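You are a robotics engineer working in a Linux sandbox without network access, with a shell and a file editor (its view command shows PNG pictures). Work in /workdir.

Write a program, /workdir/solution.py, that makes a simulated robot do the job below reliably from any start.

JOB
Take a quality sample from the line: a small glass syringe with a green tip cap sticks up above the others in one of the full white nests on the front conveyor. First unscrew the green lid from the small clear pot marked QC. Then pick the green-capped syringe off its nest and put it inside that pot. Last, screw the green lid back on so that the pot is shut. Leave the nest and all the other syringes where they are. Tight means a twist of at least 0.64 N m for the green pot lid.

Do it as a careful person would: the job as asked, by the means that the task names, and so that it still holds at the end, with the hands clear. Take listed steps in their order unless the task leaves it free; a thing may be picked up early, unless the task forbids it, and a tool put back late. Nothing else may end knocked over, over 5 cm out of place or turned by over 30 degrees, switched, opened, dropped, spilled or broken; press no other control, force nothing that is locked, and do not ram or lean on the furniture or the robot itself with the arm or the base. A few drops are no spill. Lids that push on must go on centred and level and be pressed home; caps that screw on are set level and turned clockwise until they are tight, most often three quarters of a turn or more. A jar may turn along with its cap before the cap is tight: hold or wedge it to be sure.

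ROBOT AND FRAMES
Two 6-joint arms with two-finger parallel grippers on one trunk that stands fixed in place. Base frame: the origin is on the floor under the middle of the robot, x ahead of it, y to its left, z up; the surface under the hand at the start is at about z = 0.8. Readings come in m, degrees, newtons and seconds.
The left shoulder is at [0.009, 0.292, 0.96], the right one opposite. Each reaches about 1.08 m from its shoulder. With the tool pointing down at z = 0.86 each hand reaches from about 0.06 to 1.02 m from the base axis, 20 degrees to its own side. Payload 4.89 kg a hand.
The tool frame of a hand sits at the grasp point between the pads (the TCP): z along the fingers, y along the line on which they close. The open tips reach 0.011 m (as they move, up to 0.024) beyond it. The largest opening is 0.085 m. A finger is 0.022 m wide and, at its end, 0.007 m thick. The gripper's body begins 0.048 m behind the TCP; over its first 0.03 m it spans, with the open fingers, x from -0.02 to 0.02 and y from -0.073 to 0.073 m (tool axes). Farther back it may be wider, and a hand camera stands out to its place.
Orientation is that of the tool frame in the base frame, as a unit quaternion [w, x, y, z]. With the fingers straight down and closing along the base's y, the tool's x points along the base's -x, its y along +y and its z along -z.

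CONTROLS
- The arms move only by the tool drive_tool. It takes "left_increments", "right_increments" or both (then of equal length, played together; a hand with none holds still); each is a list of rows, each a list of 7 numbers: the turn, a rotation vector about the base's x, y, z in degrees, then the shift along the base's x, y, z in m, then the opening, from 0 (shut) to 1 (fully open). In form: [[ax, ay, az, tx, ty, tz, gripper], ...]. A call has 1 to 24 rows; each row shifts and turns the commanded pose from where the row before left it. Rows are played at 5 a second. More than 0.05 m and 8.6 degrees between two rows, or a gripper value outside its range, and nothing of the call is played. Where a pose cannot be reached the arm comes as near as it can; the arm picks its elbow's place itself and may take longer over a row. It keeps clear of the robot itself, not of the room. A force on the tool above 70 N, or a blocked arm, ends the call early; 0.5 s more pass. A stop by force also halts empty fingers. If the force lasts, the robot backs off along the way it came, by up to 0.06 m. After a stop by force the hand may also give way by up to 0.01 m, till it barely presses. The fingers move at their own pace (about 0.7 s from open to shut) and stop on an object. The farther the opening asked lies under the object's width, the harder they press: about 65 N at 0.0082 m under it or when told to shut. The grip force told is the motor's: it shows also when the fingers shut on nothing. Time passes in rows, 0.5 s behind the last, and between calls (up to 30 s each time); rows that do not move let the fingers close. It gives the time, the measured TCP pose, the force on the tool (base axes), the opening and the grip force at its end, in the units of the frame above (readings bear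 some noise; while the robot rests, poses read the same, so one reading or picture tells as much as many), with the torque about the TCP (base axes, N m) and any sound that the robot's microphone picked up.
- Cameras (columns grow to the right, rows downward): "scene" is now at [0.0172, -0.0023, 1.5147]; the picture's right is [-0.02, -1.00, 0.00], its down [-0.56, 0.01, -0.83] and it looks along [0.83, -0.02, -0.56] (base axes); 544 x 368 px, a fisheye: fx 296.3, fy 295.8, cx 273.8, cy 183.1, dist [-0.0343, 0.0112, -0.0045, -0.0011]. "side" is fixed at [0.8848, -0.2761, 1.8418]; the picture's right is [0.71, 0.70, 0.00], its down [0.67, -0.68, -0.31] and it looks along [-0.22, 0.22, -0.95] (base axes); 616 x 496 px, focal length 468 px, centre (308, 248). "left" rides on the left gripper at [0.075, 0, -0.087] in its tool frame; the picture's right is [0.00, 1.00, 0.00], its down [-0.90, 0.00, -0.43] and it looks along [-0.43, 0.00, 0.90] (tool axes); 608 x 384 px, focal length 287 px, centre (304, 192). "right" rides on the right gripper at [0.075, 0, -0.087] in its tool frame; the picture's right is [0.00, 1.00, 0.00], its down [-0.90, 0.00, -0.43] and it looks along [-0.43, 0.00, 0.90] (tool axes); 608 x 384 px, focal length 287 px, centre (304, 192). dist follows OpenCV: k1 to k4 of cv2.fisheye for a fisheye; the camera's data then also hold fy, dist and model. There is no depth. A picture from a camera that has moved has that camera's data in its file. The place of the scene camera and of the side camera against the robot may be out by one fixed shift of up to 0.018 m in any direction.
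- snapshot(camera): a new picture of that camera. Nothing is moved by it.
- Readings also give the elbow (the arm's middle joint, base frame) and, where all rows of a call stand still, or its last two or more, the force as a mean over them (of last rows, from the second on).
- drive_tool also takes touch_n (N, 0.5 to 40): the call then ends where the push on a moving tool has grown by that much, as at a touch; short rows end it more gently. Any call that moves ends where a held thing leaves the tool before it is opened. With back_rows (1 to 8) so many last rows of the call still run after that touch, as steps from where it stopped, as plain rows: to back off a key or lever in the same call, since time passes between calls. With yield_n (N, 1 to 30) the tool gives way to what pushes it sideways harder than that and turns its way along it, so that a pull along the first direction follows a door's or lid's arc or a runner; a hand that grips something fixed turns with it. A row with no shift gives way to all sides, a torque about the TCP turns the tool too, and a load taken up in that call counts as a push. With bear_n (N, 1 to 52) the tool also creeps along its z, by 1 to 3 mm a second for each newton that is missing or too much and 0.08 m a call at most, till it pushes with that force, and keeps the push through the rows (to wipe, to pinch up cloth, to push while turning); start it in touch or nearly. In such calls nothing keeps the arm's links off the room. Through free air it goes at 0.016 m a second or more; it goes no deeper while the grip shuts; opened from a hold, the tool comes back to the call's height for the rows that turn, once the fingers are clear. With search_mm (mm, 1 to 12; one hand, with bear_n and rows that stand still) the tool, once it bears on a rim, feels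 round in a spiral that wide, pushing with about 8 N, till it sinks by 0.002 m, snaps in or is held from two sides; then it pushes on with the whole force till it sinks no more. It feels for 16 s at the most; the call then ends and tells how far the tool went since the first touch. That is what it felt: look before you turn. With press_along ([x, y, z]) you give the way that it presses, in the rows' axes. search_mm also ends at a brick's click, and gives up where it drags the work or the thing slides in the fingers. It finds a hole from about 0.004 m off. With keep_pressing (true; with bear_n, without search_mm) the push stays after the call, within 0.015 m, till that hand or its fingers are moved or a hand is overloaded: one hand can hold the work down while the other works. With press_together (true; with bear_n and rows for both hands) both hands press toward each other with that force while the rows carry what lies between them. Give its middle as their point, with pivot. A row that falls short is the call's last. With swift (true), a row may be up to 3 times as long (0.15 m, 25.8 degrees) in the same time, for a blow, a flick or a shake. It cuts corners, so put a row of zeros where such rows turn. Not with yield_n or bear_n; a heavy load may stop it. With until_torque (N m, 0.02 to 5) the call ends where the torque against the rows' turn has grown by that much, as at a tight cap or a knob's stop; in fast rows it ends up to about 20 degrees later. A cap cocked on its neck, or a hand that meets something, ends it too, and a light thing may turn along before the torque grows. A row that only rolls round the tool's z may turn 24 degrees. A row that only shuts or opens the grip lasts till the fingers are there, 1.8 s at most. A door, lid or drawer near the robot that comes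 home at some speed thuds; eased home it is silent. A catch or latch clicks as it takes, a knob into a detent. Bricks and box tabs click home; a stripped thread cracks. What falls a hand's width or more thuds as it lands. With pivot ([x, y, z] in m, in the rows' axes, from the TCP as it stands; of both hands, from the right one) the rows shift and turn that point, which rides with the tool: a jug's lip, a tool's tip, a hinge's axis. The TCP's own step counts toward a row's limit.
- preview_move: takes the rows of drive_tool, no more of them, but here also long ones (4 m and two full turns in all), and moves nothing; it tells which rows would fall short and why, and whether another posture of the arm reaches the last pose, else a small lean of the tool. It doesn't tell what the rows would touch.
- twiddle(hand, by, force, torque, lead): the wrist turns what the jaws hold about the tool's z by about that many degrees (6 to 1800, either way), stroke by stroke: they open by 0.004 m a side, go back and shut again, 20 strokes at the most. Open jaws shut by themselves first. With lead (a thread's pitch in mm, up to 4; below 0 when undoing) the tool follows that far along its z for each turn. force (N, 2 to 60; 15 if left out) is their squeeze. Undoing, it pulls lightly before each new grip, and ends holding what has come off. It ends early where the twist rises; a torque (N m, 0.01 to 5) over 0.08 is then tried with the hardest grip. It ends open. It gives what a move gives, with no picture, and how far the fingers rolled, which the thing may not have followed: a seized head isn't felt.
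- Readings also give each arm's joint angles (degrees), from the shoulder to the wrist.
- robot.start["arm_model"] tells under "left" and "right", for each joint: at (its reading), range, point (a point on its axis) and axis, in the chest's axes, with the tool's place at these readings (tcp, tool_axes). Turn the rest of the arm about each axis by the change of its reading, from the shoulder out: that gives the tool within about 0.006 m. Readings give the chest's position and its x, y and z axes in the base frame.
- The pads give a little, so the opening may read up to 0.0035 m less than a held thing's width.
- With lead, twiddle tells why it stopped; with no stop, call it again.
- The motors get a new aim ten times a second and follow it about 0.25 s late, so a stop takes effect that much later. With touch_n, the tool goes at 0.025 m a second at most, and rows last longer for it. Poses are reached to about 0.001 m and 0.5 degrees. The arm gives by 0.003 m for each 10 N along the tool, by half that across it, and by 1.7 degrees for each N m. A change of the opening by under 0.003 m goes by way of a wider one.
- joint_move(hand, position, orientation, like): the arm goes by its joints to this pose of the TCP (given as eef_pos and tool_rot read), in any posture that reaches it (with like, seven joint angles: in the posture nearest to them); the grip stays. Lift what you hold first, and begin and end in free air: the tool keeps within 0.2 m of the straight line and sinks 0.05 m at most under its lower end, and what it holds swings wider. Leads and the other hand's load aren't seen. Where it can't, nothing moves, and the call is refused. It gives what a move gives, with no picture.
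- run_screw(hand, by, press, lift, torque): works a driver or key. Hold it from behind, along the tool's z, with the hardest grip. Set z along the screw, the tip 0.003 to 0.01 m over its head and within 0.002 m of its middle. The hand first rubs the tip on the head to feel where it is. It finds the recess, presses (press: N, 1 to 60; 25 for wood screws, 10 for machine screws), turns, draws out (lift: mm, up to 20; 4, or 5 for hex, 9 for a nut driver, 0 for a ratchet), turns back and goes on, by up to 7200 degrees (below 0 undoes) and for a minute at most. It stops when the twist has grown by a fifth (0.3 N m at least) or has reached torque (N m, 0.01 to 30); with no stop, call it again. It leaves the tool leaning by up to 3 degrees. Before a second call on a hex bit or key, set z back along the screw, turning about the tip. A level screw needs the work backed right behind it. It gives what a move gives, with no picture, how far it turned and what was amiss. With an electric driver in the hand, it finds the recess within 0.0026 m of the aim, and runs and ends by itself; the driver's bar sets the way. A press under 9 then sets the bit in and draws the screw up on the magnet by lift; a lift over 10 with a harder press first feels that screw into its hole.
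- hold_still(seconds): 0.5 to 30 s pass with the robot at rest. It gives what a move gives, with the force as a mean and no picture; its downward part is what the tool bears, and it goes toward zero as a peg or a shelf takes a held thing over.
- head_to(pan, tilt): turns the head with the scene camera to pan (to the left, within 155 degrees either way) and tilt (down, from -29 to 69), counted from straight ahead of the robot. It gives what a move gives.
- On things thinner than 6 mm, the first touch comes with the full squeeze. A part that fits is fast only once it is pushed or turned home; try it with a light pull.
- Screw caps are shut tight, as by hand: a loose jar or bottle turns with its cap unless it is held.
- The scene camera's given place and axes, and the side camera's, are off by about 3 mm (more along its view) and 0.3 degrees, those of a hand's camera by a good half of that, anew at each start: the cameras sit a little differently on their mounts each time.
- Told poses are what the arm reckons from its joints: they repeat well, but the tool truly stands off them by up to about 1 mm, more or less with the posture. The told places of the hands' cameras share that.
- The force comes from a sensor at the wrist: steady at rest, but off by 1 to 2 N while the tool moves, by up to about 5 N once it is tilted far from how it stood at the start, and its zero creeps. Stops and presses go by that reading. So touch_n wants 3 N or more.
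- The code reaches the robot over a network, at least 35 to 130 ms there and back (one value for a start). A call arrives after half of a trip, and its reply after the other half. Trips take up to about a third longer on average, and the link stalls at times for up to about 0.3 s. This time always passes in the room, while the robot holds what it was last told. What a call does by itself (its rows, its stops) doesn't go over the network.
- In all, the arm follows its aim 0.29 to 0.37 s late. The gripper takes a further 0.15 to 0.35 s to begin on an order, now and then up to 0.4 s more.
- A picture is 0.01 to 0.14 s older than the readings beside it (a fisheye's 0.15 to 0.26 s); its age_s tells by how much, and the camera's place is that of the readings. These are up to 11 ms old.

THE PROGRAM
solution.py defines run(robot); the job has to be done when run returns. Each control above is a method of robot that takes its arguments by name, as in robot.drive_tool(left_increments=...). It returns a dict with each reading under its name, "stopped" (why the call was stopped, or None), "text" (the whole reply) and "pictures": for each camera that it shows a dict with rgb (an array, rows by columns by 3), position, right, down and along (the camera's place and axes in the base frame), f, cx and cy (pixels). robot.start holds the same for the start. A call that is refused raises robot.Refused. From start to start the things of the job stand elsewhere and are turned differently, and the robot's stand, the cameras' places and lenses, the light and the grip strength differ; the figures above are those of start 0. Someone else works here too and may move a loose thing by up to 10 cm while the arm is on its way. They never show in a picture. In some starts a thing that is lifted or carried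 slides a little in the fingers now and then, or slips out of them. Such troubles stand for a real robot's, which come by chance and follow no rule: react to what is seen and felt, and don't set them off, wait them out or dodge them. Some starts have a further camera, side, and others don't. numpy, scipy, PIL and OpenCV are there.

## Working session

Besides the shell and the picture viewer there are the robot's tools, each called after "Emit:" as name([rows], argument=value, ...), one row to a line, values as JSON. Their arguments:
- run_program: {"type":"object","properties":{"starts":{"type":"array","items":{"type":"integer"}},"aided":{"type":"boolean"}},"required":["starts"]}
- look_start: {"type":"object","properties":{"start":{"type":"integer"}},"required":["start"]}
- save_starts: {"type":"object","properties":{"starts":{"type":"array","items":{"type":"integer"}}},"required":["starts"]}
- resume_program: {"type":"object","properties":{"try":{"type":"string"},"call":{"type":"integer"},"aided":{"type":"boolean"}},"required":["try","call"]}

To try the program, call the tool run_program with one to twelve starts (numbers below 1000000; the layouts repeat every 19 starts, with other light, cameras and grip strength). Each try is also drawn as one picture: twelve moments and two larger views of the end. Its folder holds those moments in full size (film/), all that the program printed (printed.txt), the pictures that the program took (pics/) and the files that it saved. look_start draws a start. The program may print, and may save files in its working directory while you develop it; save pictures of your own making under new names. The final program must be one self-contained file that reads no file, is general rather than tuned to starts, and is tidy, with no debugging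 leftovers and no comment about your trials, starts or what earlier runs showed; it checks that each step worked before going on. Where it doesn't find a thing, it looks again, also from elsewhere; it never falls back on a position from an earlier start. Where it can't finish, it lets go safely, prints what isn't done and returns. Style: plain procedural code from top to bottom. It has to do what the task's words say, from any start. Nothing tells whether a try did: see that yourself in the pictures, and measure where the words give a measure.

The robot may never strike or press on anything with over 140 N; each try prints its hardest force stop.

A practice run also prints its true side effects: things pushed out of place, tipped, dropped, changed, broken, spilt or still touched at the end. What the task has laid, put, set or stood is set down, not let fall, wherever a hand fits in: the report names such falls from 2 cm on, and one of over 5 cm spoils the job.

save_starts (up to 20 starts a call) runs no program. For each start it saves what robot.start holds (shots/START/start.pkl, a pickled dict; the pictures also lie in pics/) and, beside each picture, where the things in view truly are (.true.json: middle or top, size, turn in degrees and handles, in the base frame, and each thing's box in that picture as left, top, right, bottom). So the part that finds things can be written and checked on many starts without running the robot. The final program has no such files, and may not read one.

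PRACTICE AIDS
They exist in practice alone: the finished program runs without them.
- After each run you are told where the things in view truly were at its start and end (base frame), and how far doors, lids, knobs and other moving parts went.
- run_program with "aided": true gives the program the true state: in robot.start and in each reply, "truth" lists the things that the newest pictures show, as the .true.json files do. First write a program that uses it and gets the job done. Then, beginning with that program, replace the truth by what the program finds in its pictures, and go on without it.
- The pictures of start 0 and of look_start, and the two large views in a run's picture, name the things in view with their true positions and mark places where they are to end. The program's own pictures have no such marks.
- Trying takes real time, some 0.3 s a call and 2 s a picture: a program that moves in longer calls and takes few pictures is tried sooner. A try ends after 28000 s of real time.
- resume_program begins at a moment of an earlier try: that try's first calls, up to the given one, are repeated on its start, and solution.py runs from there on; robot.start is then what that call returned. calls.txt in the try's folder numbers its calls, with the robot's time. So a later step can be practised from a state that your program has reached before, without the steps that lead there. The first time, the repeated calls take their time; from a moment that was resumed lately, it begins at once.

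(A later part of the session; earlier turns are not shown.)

```bash
cd /workdir; mkdir -p v; cat > mont.py <<'E'
import sys, cv2, numpy as np
def mont(files, cols, out, scale=1.0):
    ims=[cv2.imread(f) if isinstance(f,str) else f for f in files]
    ims=[cv2.resize(i,None,fx=scale,fy=scale,interpolation=cv2.INTER_AREA if scale<1 else cv2.INTER_CUBIC) for i in ims]
    h=max(i.shape[0] for i in ims); w=max(i.shape[1] for i in ims)
    rows=(len(ims)+cols-1)//cols
    M=np.zeros((rows*h,cols*w,3),np.uint8)
    for k,i in enumerate(ims):
        M[(k//cols)*h:(k//cols)*h+i.shape[0],(k%cols)*w:(k%cols)*w+i.shape[1]]=i
    cv2.imwrite(out,M)
if __name__=='__main__':
    mont(sys.argv[4:],int(sys.argv[1]),sys.argv[3],float(sys.argv[2]))
E
python3 mont.py 3 1 v/a.png shots/{1,2,6,10,13,16}/pics/000_side.png
python3 mont.py 3 1 v/b.png shots/{1,2,3,6,7,10,13,16,17}/pics/000_scene.png
python3 mont.py 1 3 v/c.png shots/0/pics/000_scene.png
```

```text
(no output)
```

View /workdir/v/a.png

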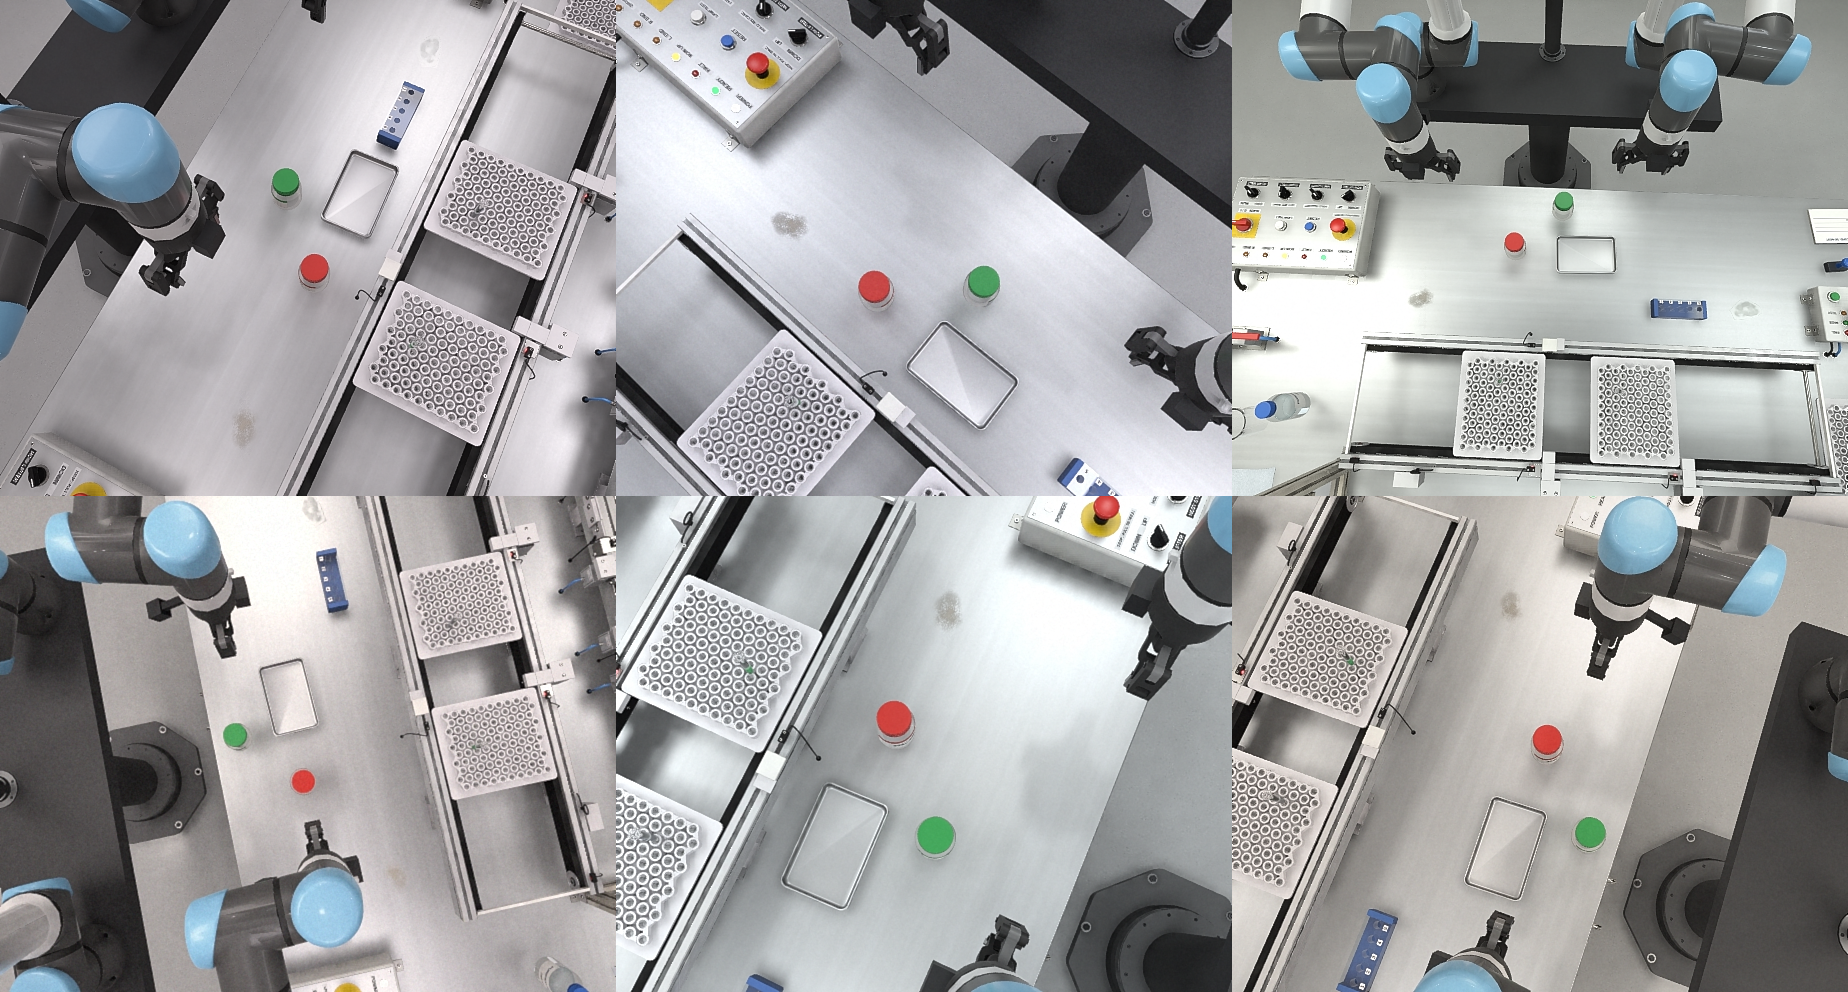

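View /workdir/v/b.png

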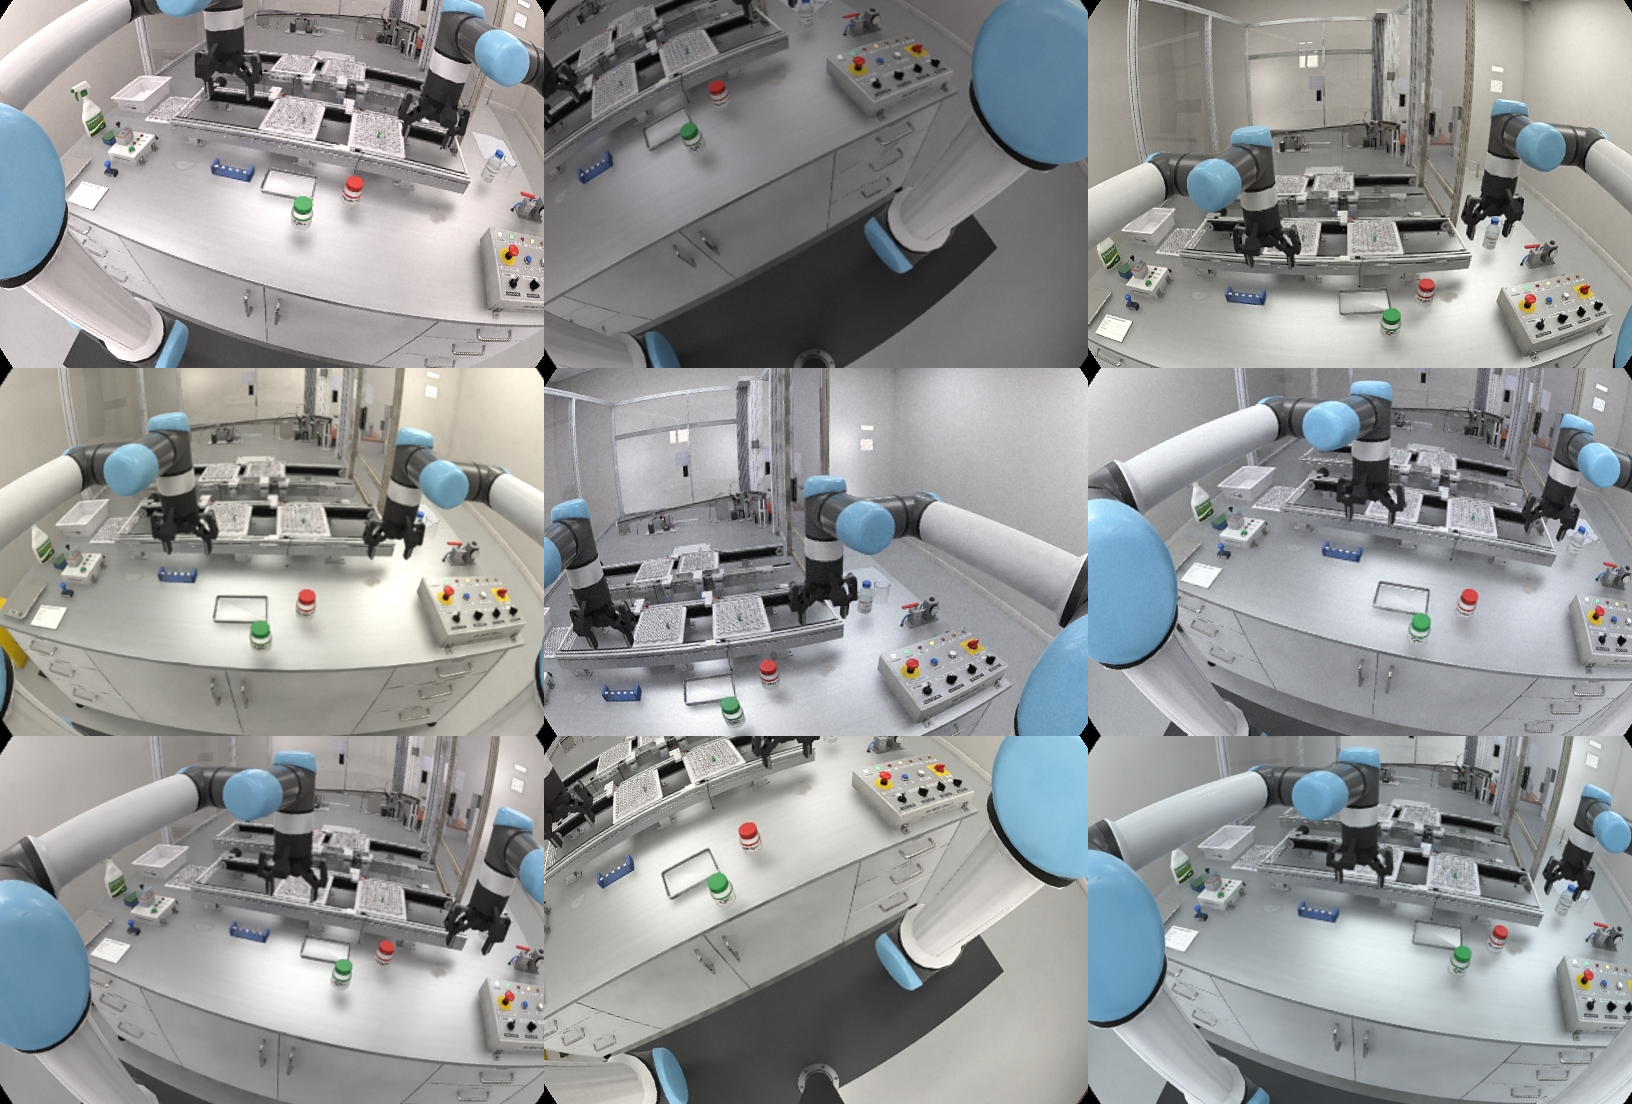

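View /workdir/v/c.png

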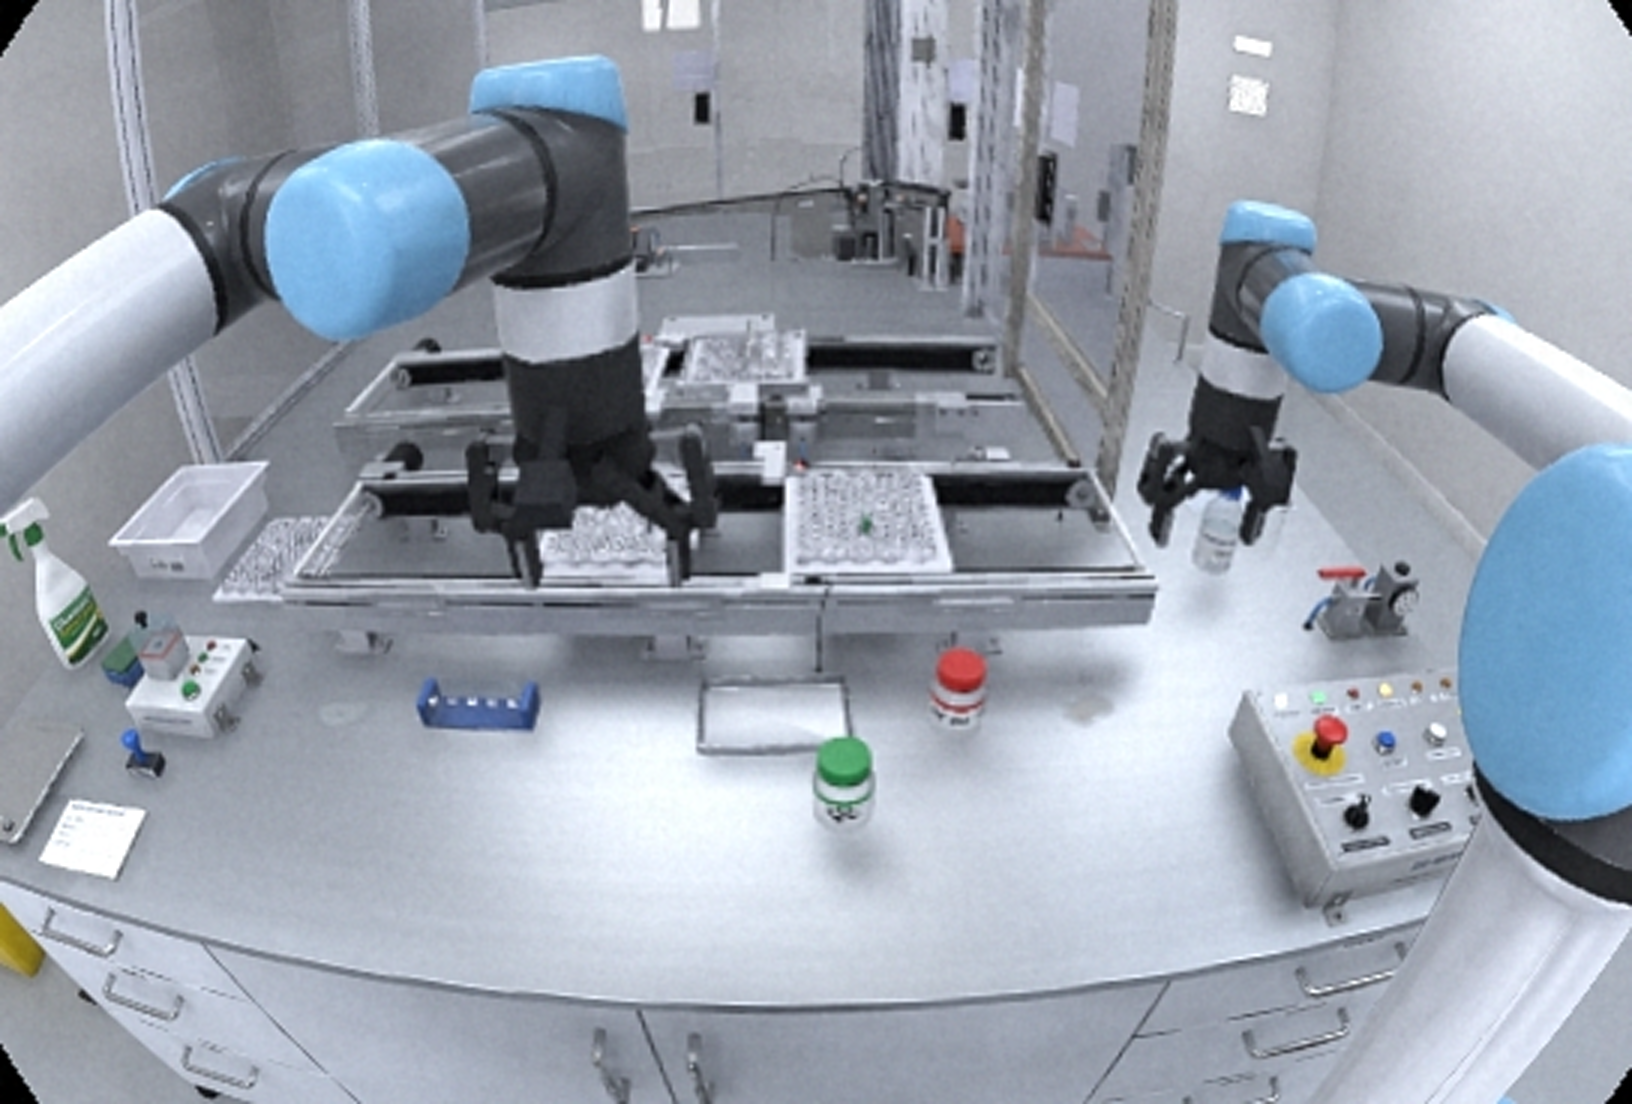

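```bash
cd /workdir; mkdir -p dev; cat > dev/lib0.py <<'E'
import numpy as np, cv2, pickle
from scipy.spatial.transform import Rotation as Rot
from scipy.optimize import least_squares
np.set_printoptions(precision=4, suppress=True, linewidth=200)
S = {}
def note(r):
    S.update({k: v for k, v in r.items() if k != 'pictures'}); return r
def pos(h): return np.array(S[h + '_eef_pos'], float)
def rot(h):
    w, x, y, z = S[h + '_tool_rot']; return Rot.from_quat([x, y, z, w])
def quat(R):
    x, y, z, w = R.as_quat(); return [float(w), float(x), float(y), float(z)]
DOWN = Rot.from_quat([0, 1, 0, 0])
def tool(yaw, lean=0.0):
    return Rot.from_euler('z', yaw, degrees=True) * Rot.from_euler('y', -lean, degrees=True) * DOWN
def fk(model, q, chest=(0, 0, 0.96)):
    R = np.eye(3); t = np.zeros(3); pts = []
    for a0, a, p, ax in zip(model['at'], q, model['point'], model['axis']):
        p = np.array(p); pts.append(R @ p + t + chest)
        n = np.linalg.norm(ax)
        if n < .5: continue
        Ri = Rot.from_rotvec(np.radians(a - a0) * np.array(ax) / n).as_matrix()
        t = R @ (p - Ri @ p) + t; R = R @ Ri
    return R @ model['tcp'] + t + chest, Rot.from_matrix(R @ np.array(model['tool_axes']).T), np.array(pts)
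def ik(model, p, R, q0):
    idx = [0, 1, 3, 4, 5, 6]; rg = np.array(model['range'])[idx]
    def full(x):
        q = np.zeros(7); q[idx] = x; return q
    def f(x):
        P, Q, _ = fk(model, full(x)); return np.r_[P - p, 0.2 * (Q * R.inv()).as_rotvec()]
    r = least_squares(f, np.clip(np.array(q0, float)[idx], rg[:, 0] + .1, rg[:, 1] - .1), bounds=(rg[:, 0], rg[:, 1]))
    return full(r.x), np.linalg.norm(r.fun)
G = {'left': 1.0, 'right': 1.0}
def move(robot, h, p=None, R=None, g=None, step=0.04, turn=8.0, **kw):
    p0, R0 = pos(h), rot(h)
    p = p0 if p is None else np.array(p, float); R = R0 if R is None else R
    if g is not None: G[h] = g
    rv = (R * R0.inv()).as_rotvec(degrees=True); d = p - p0
    n = max(1, int(np.ceil(max(np.linalg.norm(d) / step, np.linalg.norm(rv) / turn))))
    rows = [[*map(float, rv / n), *map(float, d / n), float(G[h])]] * n
    for i in range(0, n, 24):
        r = note(robot.drive_tool(**{h + '_increments': rows[i:i + 24]}, **kw))
        if r['stopped']: print('STOP', r['stopped']); break
    return r
N = [0]
def snap(robot, cam, name):
    r = note(robot.snapshot(camera=cam)); pic = r['pictures'][cam]
    cv2.imwrite(f'{name}.png', pic['rgb'][..., ::-1]); pickle.dump((pic, dict(S)), open(f'{name}.pkl', 'wb')); return pic
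E
cat > dev/k1.py <<'E'
exec(open('dev/lib0.py').read())
s=pickle.load(open('shots/0/start.pkl','rb')); M=s['arm_model']
print('syringe')
for p in [(0.976,-0.035),(0.976,-0.085),(0.926,-0.035),(0.876,-0.135)]:
  for lean in (0,15,20,25,30,35,40):
    yaw=np.degrees(np.arctan2(p[1]+.42,p[0]-.06))
    q,e=ik(M['right'],np.r_[p,0.975],tool(yaw,lean),[10,40,0,50,100,90,0]); q2,e2=ik(M['right'],np.r_[p,1.02],tool(yaw,lean),[10,40,0,50,100,90,0]);print(p,lean,q.round(0),round(e,4),q2[3].round(0),round(e2,4))
print('hold')
for p in [(0.431,0),(0.64,0.015),(0.59,-0.123),(0.54,0.103)]:
  for az in (-30,-45,-60,-75):
    R=tool(az+180,-(90-15))
    q,e=ik(M['left'],np.r_[p,0.83],R,[20,10,0,120,40,-70,0]); print(p,az,q.round(0),round(e,4),fk(M['left'],q)[2][3:6].round(2).tolist())
E
python3 dev/k1.py
```

```text
syringe
(0.976, -0.035) 0 [14. 74.  0.  2. 90. 88. -8.] 0.0639 2.0 0.072
(0.976, -0.035) 15 [14. 75.  0.  2. 97. 87. -8.] 0.0238 2.0 0.0318
(0.976, -0.035) 20 [14. 75.  0.  2. 99. 87. -8.] 0.0107 2.0 0.0186
(0.976, -0.035) 25 [ 14.  71.   0.  11. 107.  86.  -8.] 0.0 2.0 0.0055
(0.976, -0.035) 30 [ 14.  64.   0.  27. 121.  86.  -8.] 0.0 19.0 0.0
(0.976, -0.035) 35 [ 14.  61.   0.  36. 132.  85.  -7.] 0.0 31.0 0.0
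(0.976, -0.035) 40 [ 14.  60.   0.  42. 141.  84.  -7.] 0.0 38.0 0.0
(0.976, -0.085) 0 [11. 73.  0.  2. 87. 88. -8.] 0.0528 2.0 0.0611
(0.976, -0.085) 15 [11. 74.  0.  2. 93. 87. -8.] 0.0124 2.0 0.0205
(0.976, -0.085) 20 [11. 72.  0.  7. 99. 87. -8.] 0.0 2.0 0.0071
(0.976, -0.085) 25 [ 11.  63.   0.  26. 114.  86.  -8.] 0.0 17.0 0.0
(0.976, -0.085) 30 [ 11.  60.   0.  36. 125.  85.  -8.] 0.0 31.0 0.0
(0.976, -0.085) 35 [ 11.  57.   0.  43. 135.  85.  -8.] 0.0 39.0 0.0
(0.976, -0.085) 40 [ 11.  56.   0.  49. 144.  84.  -7.] 0.0 45.0 0.0
(0.926, -0.035) 0 [15. 72.  0.  2. 82. 89. -9.] 0.0363 2.0 0.0448
(0.926, -0.035) 15 [15. 67.  0. 16. 97. 88. -8.] 0.0 2.0 0.0039
(0.926, -0.035) 20 [ 15.  60.   0.  30. 110.  87.  -8.] 0.0 22.0 0.0
(0.926, -0.035) 25 [ 15.  56.   0.  40. 121.  86.  -8.] 0.0 34.0 0.0
(0.926, -0.035) 30 [ 15.  54.   0.  47. 131.  85.  -8.] 0.0 43.0 0.0
(0.926, -0.035) 35 [ 14.  52.   0.  53. 140.  85.  -8.] 0.0 49.0 0.0
(0.926, -0.035) 40 [ 14.  52.   0.  57. 149.  84.  -7.] 0.0 54.0 0.0
(0.876, -0.135) 0 [10. 59.  0. 26. 85. 90. -9.] 0.0 13.0 0.0
(0.876, -0.135) 15 [ 10.  46.   0.  54. 115.  88.  -9.] 0.0 49.0 0.0
(0.876, -0.135) 20 [  9.  44.   0.  60. 124.  87.  -9.] 0.0 56.0 0.0
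(0.876, -0.135) 25 [  9.  42.   0.  66. 133.  86.  -9.] 0.0 62.0 0.0
(0.876, -0.135) 30 [  9.  41.   0.  70. 141.  85.  -9.] 0.0 67.0 0.0
(0.876, -0.135) 35 [  9.  40.   0.  75. 150.  84.  -9.] 0.0 72.0 0.0
(0.876, -0.135) 40 [  8.  40.   0.  78. 158.  83.  -8.] 0.0 76.0 0.0
hold
(0.431, 0) -30 [ 38.  25.   0. 130.  50. -98.   2.] 0.0 [[0.2, 0.3, 1.34], [0.33, 0.2, 0.99], [0.25, 0.1, 0.99]]
(0.431, 0) -45 [ 27.  24.   0. 133.  51. -73.  -5.] 0.0 [[0.21, 0.34, 1.35], [0.35, 0.27, 0.99], [0.29, 0.15, 0.99]]
(0.431, 0) -60 [ 17.  25.   0. 131.  46. -49. -14.] 0.0 [[0.23, 0.36, 1.34], [0.38, 0.31, 0.99], [0.35, 0.19, 0.99]]
(0.431, 0) -75 [ 11.  30.   0. 123.  31. -29. -28.] 0.0 [[0.27, 0.37, 1.33], [0.45, 0.34, 0.98], [0.42, 0.22, 0.98]]
(0.64, 0.015) -30 [ 21.  36.   0. 108.  38. -81.  -2.] 0.0 [[0.29, 0.32, 1.3], [0.51, 0.24, 0.99], [0.46, 0.12, 0.99]]
(0.64, 0.015) -45 [ 14.  37.   0. 106.  36. -60.  -9.] 0.0 [[0.3, 0.35, 1.3], [0.53, 0.3, 0.99], [0.5, 0.17, 0.99]]
(0.64, 0.015) -60 [  8.  40.   0. 100.  27. -41. -18.] 0.0 [[0.33, 0.37, 1.28], [0.58, 0.34, 0.98], [0.56, 0.21, 0.98]]
(0.64, 0.015) -75 [  5.  48.   0.  87.   6. -25. -36.] 0.0 [[0.37, 0.39, 1.25], [0.65, 0.36, 0.97], [0.64, 0.24, 0.97]]
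(0.59, -0.123) -30 [ 38.  42.   0.  96.  32. -98.   2.] 0.0 [[0.28, 0.24, 1.28], [0.49, 0.08, 0.99], [0.41, -0.02, 0.99]]
(0.59, -0.123) -45 [ 31.  40.   0.  98.  33. -77.  -4.] 0.0 [[0.29, 0.27, 1.28], [0.51, 0.14, 0.99], [0.45, 0.03, 0.99]]
(0.59, -0.123) -60 [ 25.  42.   0.  95.  29. -56. -10.] 0.0 [[0.31, 0.29, 1.28], [0.55, 0.18, 0.99], [0.5, 0.07, 0.99]]
(0.59, -0.123) -75 [ 20.  46.   0.  87.  19. -38. -20.] 0.0 [[0.35, 0.31, 1.25], [0.61, 0.21, 0.98], [0.57, 0.09, 0.98]]
(0.54, 0.103) -30 [ 13.  25.   0. 131.  50. -73.  -5.] 0.0 [[0.23, 0.37, 1.35], [0.39, 0.34, 0.99], [0.36, 0.21, 0.99]]
(0.54, 0.103) -45 [  3.  26.   0. 128.  45. -50. -13.] 0.0 [[0.25, 0.4, 1.34], [0.42, 0.39, 0.99], [0.41, 0.27, 0.99]]
(0.54, 0.103) -60 [ -3.  31.   0. 120.  31. -31. -27.] 0.0 [[0.28, 0.43, 1.32], [0.47, 0.44, 0.98], [0.47, 0.31, 0.98]]
(0.54, 0.103) -75 [ -6.  42.   0. 106.  -2. -17. -58.] 0.0 [[0.34, 0.44, 1.28], [0.55, 0.46, 0.94], [0.57, 0.34, 0.94]]
```

```bash
cd /workdir; cat > dev/e1.py <<'E'
def run(robot):
    note(robot.start)
    print(robot.start.get('truth'))
    pot=np.array([0.59,-0.044]); sy=np.array([0.926,-0.085])
    r=note(robot.head_to(pan=0,tilt=48)); print(r['text'], list(r.get('pictures',{})))
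    # syringe close-ups
    yaw=15
    R=tool(yaw,30); z=R.apply([0,0,1])
    r=move(robot,'right',np.r_[sy,0.97]-0.15*z,R); print(r['text'], list(r.get('pictures',{})))
    snap(robot,'right','sy15')
    move(robot,'right',np.r_[sy,0.97]-0.06*z,R); snap(robot,'right','sy06')
    move(robot,'right',np.r_[sy,0.97],R); snap(robot,'right','sy00'); snap(robot,'side','sy00side')
    move(robot,'right',np.r_[sy,0.97]-0.15*z,R)
    move(robot,'right',np.r_[pot+[0.0,-0.1],1.1],tool(90))
    RL=tool(-45+180,-75); zl=RL.apply([0,0,1])
    try:
        r=note(robot.joint_move(hand='left',position=list(np.r_[pot,0.98]-0.2*zl),orientation=quat(RL),like=[20,25,0,125,45,-65,-5])); print(r['text'])
    except robot.Refused as e: print('refused',e)
    snap(robot,'scene','h1'); snap(robot,'left','h1l')
    move(robot,'left',np.r_[pot,0.835]-0.1*zl,RL); snap(robot,'left','h2l'); snap(robot,'side','h2s')
    move(robot,'left',np.r_[pot,0.835]-0.008*zl,RL,touch_n=5); snap(robot,'left','h3l'); snap(robot,'side','h3s'); snap(robot,'scene','h3')
    snap(robot,'right','h3r')
    # view of the left hand from its side
    c=np.r_[pot,0.88]-0.06*np.array([.707,-.707,0])
    R=tool(45,35)
    move(robot,'right',c+[-0.15,-0.15,0.2],R)
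    move(robot,'right',c+[-0.13,-0.13,0.03],R,touch_n=5); snap(robot,'right','h4r'); snap(robot,'scene','h4'); snap(robot,'side','h4s')
E
cat dev/lib0.py dev/e1.py > solution.py
```

```text
(no output)
```

Emit:
run_program(starts=[0], aided=true)

```text
start 0: the program ran to its end; ended at 33 s after 26 calls; force stops 0; side effects: none; picture: runs/002_start0/film.png
truly, at the start (base frame, m): quality sample pot middle [0.59, -0.044, 0.841], turned -90.0 degrees; green capped syringe middle [0.926, -0.085, 0.948], turned -90.0 degrees; front right syringe nest middle [0.976, -0.085, 0.906], turned -90.0 degrees; red emergency stop button middle [0.557, -0.545, 0.907], slid to 0.0 (shut 0.0, open 0.007); red pot lid middle [0.715, -0.174, 0.879], turned -90.0 degrees; row lifter switch middle [0.462, -0.545, 0.888], turned to 45.0 degrees (shut -45.0, open 45.0); reject pot middle [0.715, -0.174, 0.841], turned -90.0 degrees; blue reset button middle [0.555, -0.635, 0.885], slid to -0.0 (shut 0.0, open 0.004); green pot lid middle [0.59, -0.044, 0.879], turned -90.0 degrees; nest stops switch middle [0.462, -0.635, 0.888], turned to -45.0 degrees (shut -45.0, open 45.0); syringe middle [0.893, -0.163, 0.884], turned -90.0 degrees; syringe middle [0.883, -0.145, 0.884], turned -90.0 degrees; syringe middle [0.913, -0.163, 0.884], turned -90.0 degrees; syringe middle [0.903, -0.145, 0.884], turned -90.0 degrees; syringe middle [0.893, -0.128, 0.884], turned -90.0 degrees; syringe middle [0.883, -0.111, 0.884], turned -90.0 degrees
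truly, at the end (base frame, m): quality sample pot middle [0.59, -0.044, 0.841], turned -90.0 degrees; green capped syringe middle [0.926, -0.085, 0.948], turned -90.0 degrees; front right syringe nest middle [0.976, -0.085, 0.906], turned -90.0 degrees; green pot lid middle [0.59, -0.044, 0.879], turned -90.0 degrees; steel tray middle [0.722, 0.026, 0.809], turned -88.0 degrees; reject pot middle [0.715, -0.174, 0.841], turned -90.0 degrees; red pot lid middle [0.715, -0.174, 0.879], turned -90.0 degrees; syringe middle [0.883, -0.042, 0.884], turned -90.0 degrees; syringe middle [0.883, -0.008, 0.884], turned -90.0 degrees; syringe middle [0.883, -0.077, 0.884], turned -90.0 degrees; syringe middle [0.883, -0.111, 0.884], turned -90.0 degrees; syringe middle [0.893, -0.025, 0.884], turned -90.0 degrees; syringe middle [0.893, -0.059, 0.884], turned -90.0 degrees; syringe middle [0.893, -0.094, 0.884], turned -90.0 degrees; syringe middle [0.883, -0.145, 0.884], turned -90.0 degrees; syringe middle [0.903, -0.042, 0.884], turned -90.0 degrees
truly, parts that move: red emergency stop button slides from 0 (shut) to 7 (open) mm: 0 at the start, 0 to 0 on the way, 0 at the end; row lifter switch turns from -45 (shut) to 45 (open) degrees: 45 at the start, 45 to 45 on the way, 45 at the end; blue reset button slides from 0 (shut) to 4 (open) mm: -0 at the start, -0 to -0 on the way, -0 at the end; nest stops switch turns from -45 (shut) to 45 (open) degrees: -45 at the start, -45 to -45 on the way, -45 at the end
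893, -0.128, 0.884], 'size': [0.017, 0.017, 0.064], 'yaw': -90.0, 'tilt': 0, 'foot_top_z': [0.852, 0.916]}, {'name': 'syringe', 'centre': [0.883, -0.111, 0.884], 'size': [0.017, 0.017, 0.064], 'yaw': -90.0, 'tilt': 0, 'foot_top_z': [0.852, 0.916]}]
t: 1.2
left_eef_pos: [0.4603, 0.1158, 1.196]
left_tool_rot: [0.0, 0.0, 1.0, 0.0]
left_force: [0.1, 0.3, -0.3]
left_ft_torque: [-0.03, 0.01, 0.01]
left_gripper_width: 0.0853
left_grasp_force: 0.0
left_joint angles: [21.8, -0.5, 0.0, 82.7, 82.2, 90.0, 21.8]
left_elbow: [0.054, 0.4148, 1.3851]
right_eef_pos: [0.6435, -0.3703, 1.0972]
right_tool_rot: [0.0, -0.001, 1.0, 0.0]
right_force: [-0.2, 0.4, -0.3]
right_ft_torque: [-0.05, -0.02, 0.01]
right_gripper_width: 0.0853
right_grasp_force: 0.1
right_joint angles: [-8.3, 10.9, 0.0, 84.7, 95.5, 90.0, -8.4]
right_elbow: [0.1399, -0.4249, 1.377]
chest position: [0.0, 0.0, 0.9599]
chest axes: [[1.0, 0.0, 0.0], [0.0, 1.0, 0.0], [0.0, 0.0, 1.0]]
head pan, tilt: [0.1, 48.0] []
t: 4.6
left_eef_pos: [0.4603, 0.1158, 1.196]
left_tool_rot: [0.0, 0.0, 1.0, 0.0]
left_force: [0.1, 0.0, -0.3]
left_ft_torque: [0.02, 0.02, 0.0]
left_gripper_width: 0.0853
left_grasp_force: 0.0
left_joint angles: [21.8, -0.5, 0.0, 82.7, 82.2, 90.0, 21.7]
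left_elbow: [0.054, 0.4148, 1.3851]
right_eef_pos: [0.8533, -0.1055, 1.1003]
right_tool_rot: [0.255, -0.125, 0.958, 0.034]
right_force: [-0.6, 0.4, 0.7]
right_ft_torque: [-0.03, -0.05, 0.03]
right_gripper_width: 0.0853
right_grasp_force: 0.0
right_joint angles: [12.2, 35.3, 0.0, 61.5, 126.5, 88.6, -2.3]
right_elbow: [0.299, -0.3608, 1.307]
right joints allow a turn about the tool's z of: [170.0, -170.0]
chest position: [0.0, 0.0, 0.9599]
chest axes: [[1.0, 0.0, 0.0], [0.0, 1.0, 0.0], [0.0, 0.0, 1.0]]
head pan, tilt: [0.1, 48.0] []
t: 16.2
left_eef_pos: [0.4531, 0.0924, 1.032]
left_tool_rot: [0.235, 0.733, -0.303, 0.562]
left_force: [-1.4, -1.8, -2.8]
left_ft_torque: [-0.19, -0.34, 0.28]
left_gripper_width: 0.0853
left_grasp_force: 0.1
left_joint angles: [6.8, -8.8, 0.0, 127.9, 10.3, -53.1, -11.4]
left_elbow: [-0.0052, 0.4209, 1.38]
right_eef_pos: [0.5898, -0.1432, 1.0997]
right_tool_rot: [0.0, 0.707, -0.707, -0.002]
right_force: [0.1, 0.1, 0.1]
right_ft_torque: [0.0, 0.02, 0.01]
right_gripper_width: 0.0853
right_grasp_force: 0.0
right_joint angles: [14.6, 12.5, 0.0, 82.3, 94.7, 89.9, -75.4]
right_elbow: [0.1471, -0.3901, 1.3751]
chest position: [0.0, 0.0, 0.9599]
chest axes: [[1.0, 0.0, 0.0], [0.0, 1.0, 0.0], [0.0, 0.0, 1.0]]
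head pan, tilt: [0.1, 48.0]
```

```bash
cd /workdir; ls runs runs/002_start0 runs/002_start0/*/ | head -80; cat runs/002_start0/calls.txt | cut -c1-200
```

```text
runs:
002_start0

runs/002_start0:
calls.txt
film
film.png
h1.pkl
h1.png
h1l.pkl
h1l.png
h2l.pkl
h2l.png
h2s.pkl
h2s.png
h3.pkl
h3.png
h3l.pkl
h3l.png
h3r.pkl
h3r.png
h3s.pkl
h3s.png
h4.pkl
h4.png
h4r.pkl
h4r.png
h4s.pkl
h4s.png
pics
printed.txt
solution.py
sy00.pkl
sy00.png
sy00side.pkl
sy00side.png
sy06.pkl
sy06.png
sy15.pkl
sy15.png

runs/002_start0/film/:
00_0s.png
01_6s.png
02_6s.png
03_13s.png
04_16s.png
05_23s.png
06_23s.png
07_23s.png
08_33s.png
09_33s.png
10_33s.png
11_33s.png

runs/002_start0/pics/:
000_left.json
000_left.png
000_right.json
000_right.png
000_scene.json
000_scene.png
000_side.json
000_side.png
003_right.json
003_right.png
006_right.json
006_right.png
008_right.json
008_right.png
009_side.json
009_side.png
014_scene.json
014_scene.png
015_left.json
015_left.png
017_left.json
017_left.png
018_side.json
018_side.png
1 1.2 s head_to
2 4.6 s drive_tool
3 4.6 s snapshot
4 5.9 s drive_tool
5 6.0 s snapshot
6 7.1 s drive_tool
7 7.2 s snapshot
8 7.3 s snapshot
9 9.7 s drive_tool
10 12.6 s drive_tool
11 16.2 s joint_move
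12 16.3 s snapshot
13 16.4 s snapshot
14 18.3 s drive_tool
15 18.3 s snapshot
16 18.4 s snapshot
17 22.8 s drive_tool
18 22.9 s snapshot
19 23.0 s snapshot
20 23.1 s snapshot
21 23.2 s snapshot
22 25.6 s drive_tool
23 33.1 s drive_tool
24 33.2 s snapshot
25 33.3 s snapshot
26 33.4 s snapshot
```

View /workdir/runs/002_start0/film.png

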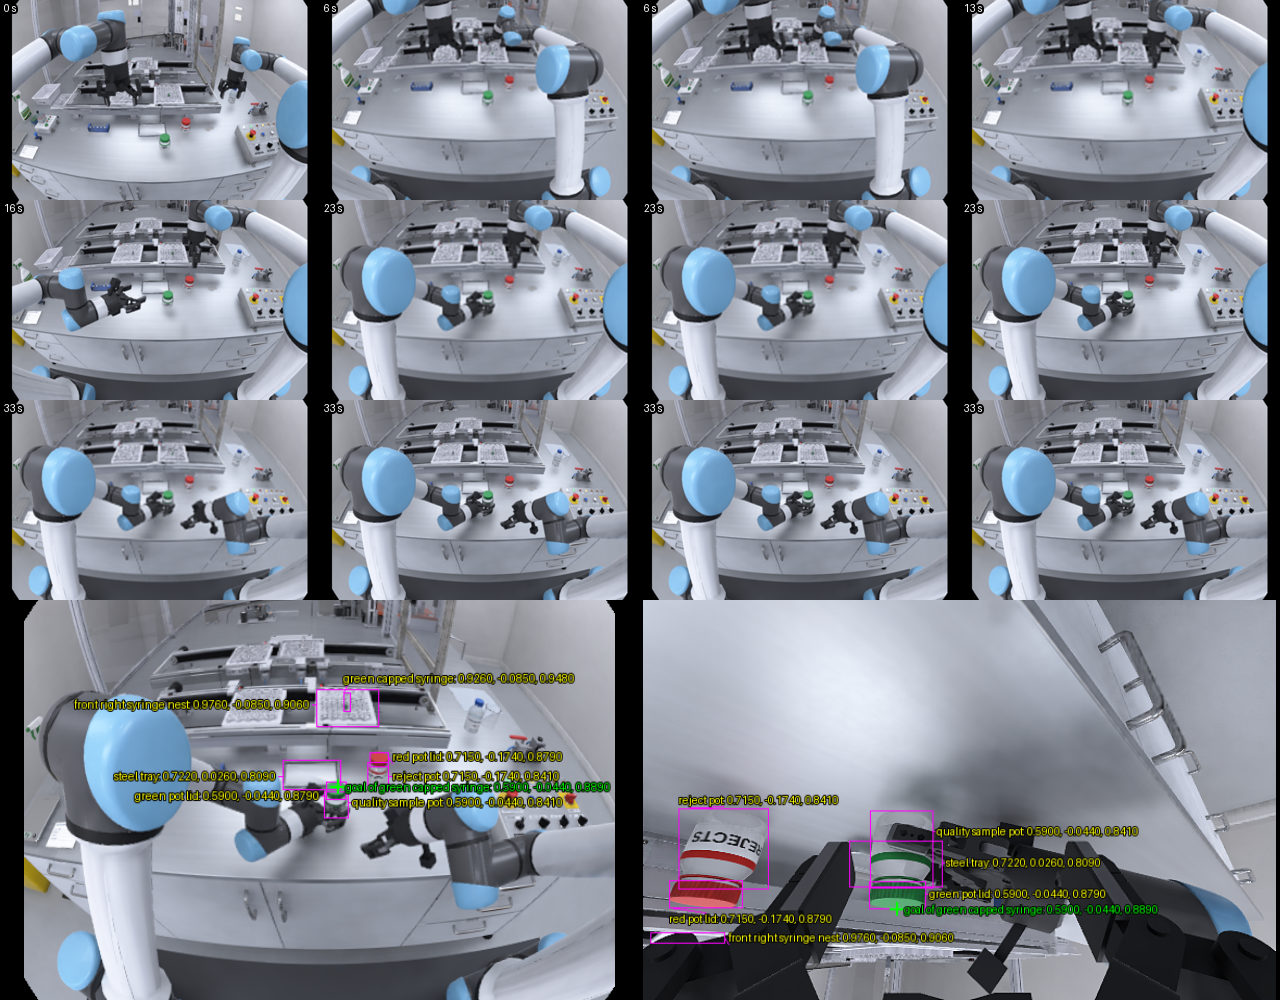

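```bash
cd /workdir; r=runs/002_start0; python3 mont.py 2 1.5 v/a.png $r/sy15.png $r/sy06.png $r/sy00.png $r/h1l.png;  python3 mont.py 2 1.5 v/b.png $r/h2l.png $r/h3l.png $r/h3r.png $r/h4r.png
```

```text
(no output)
```

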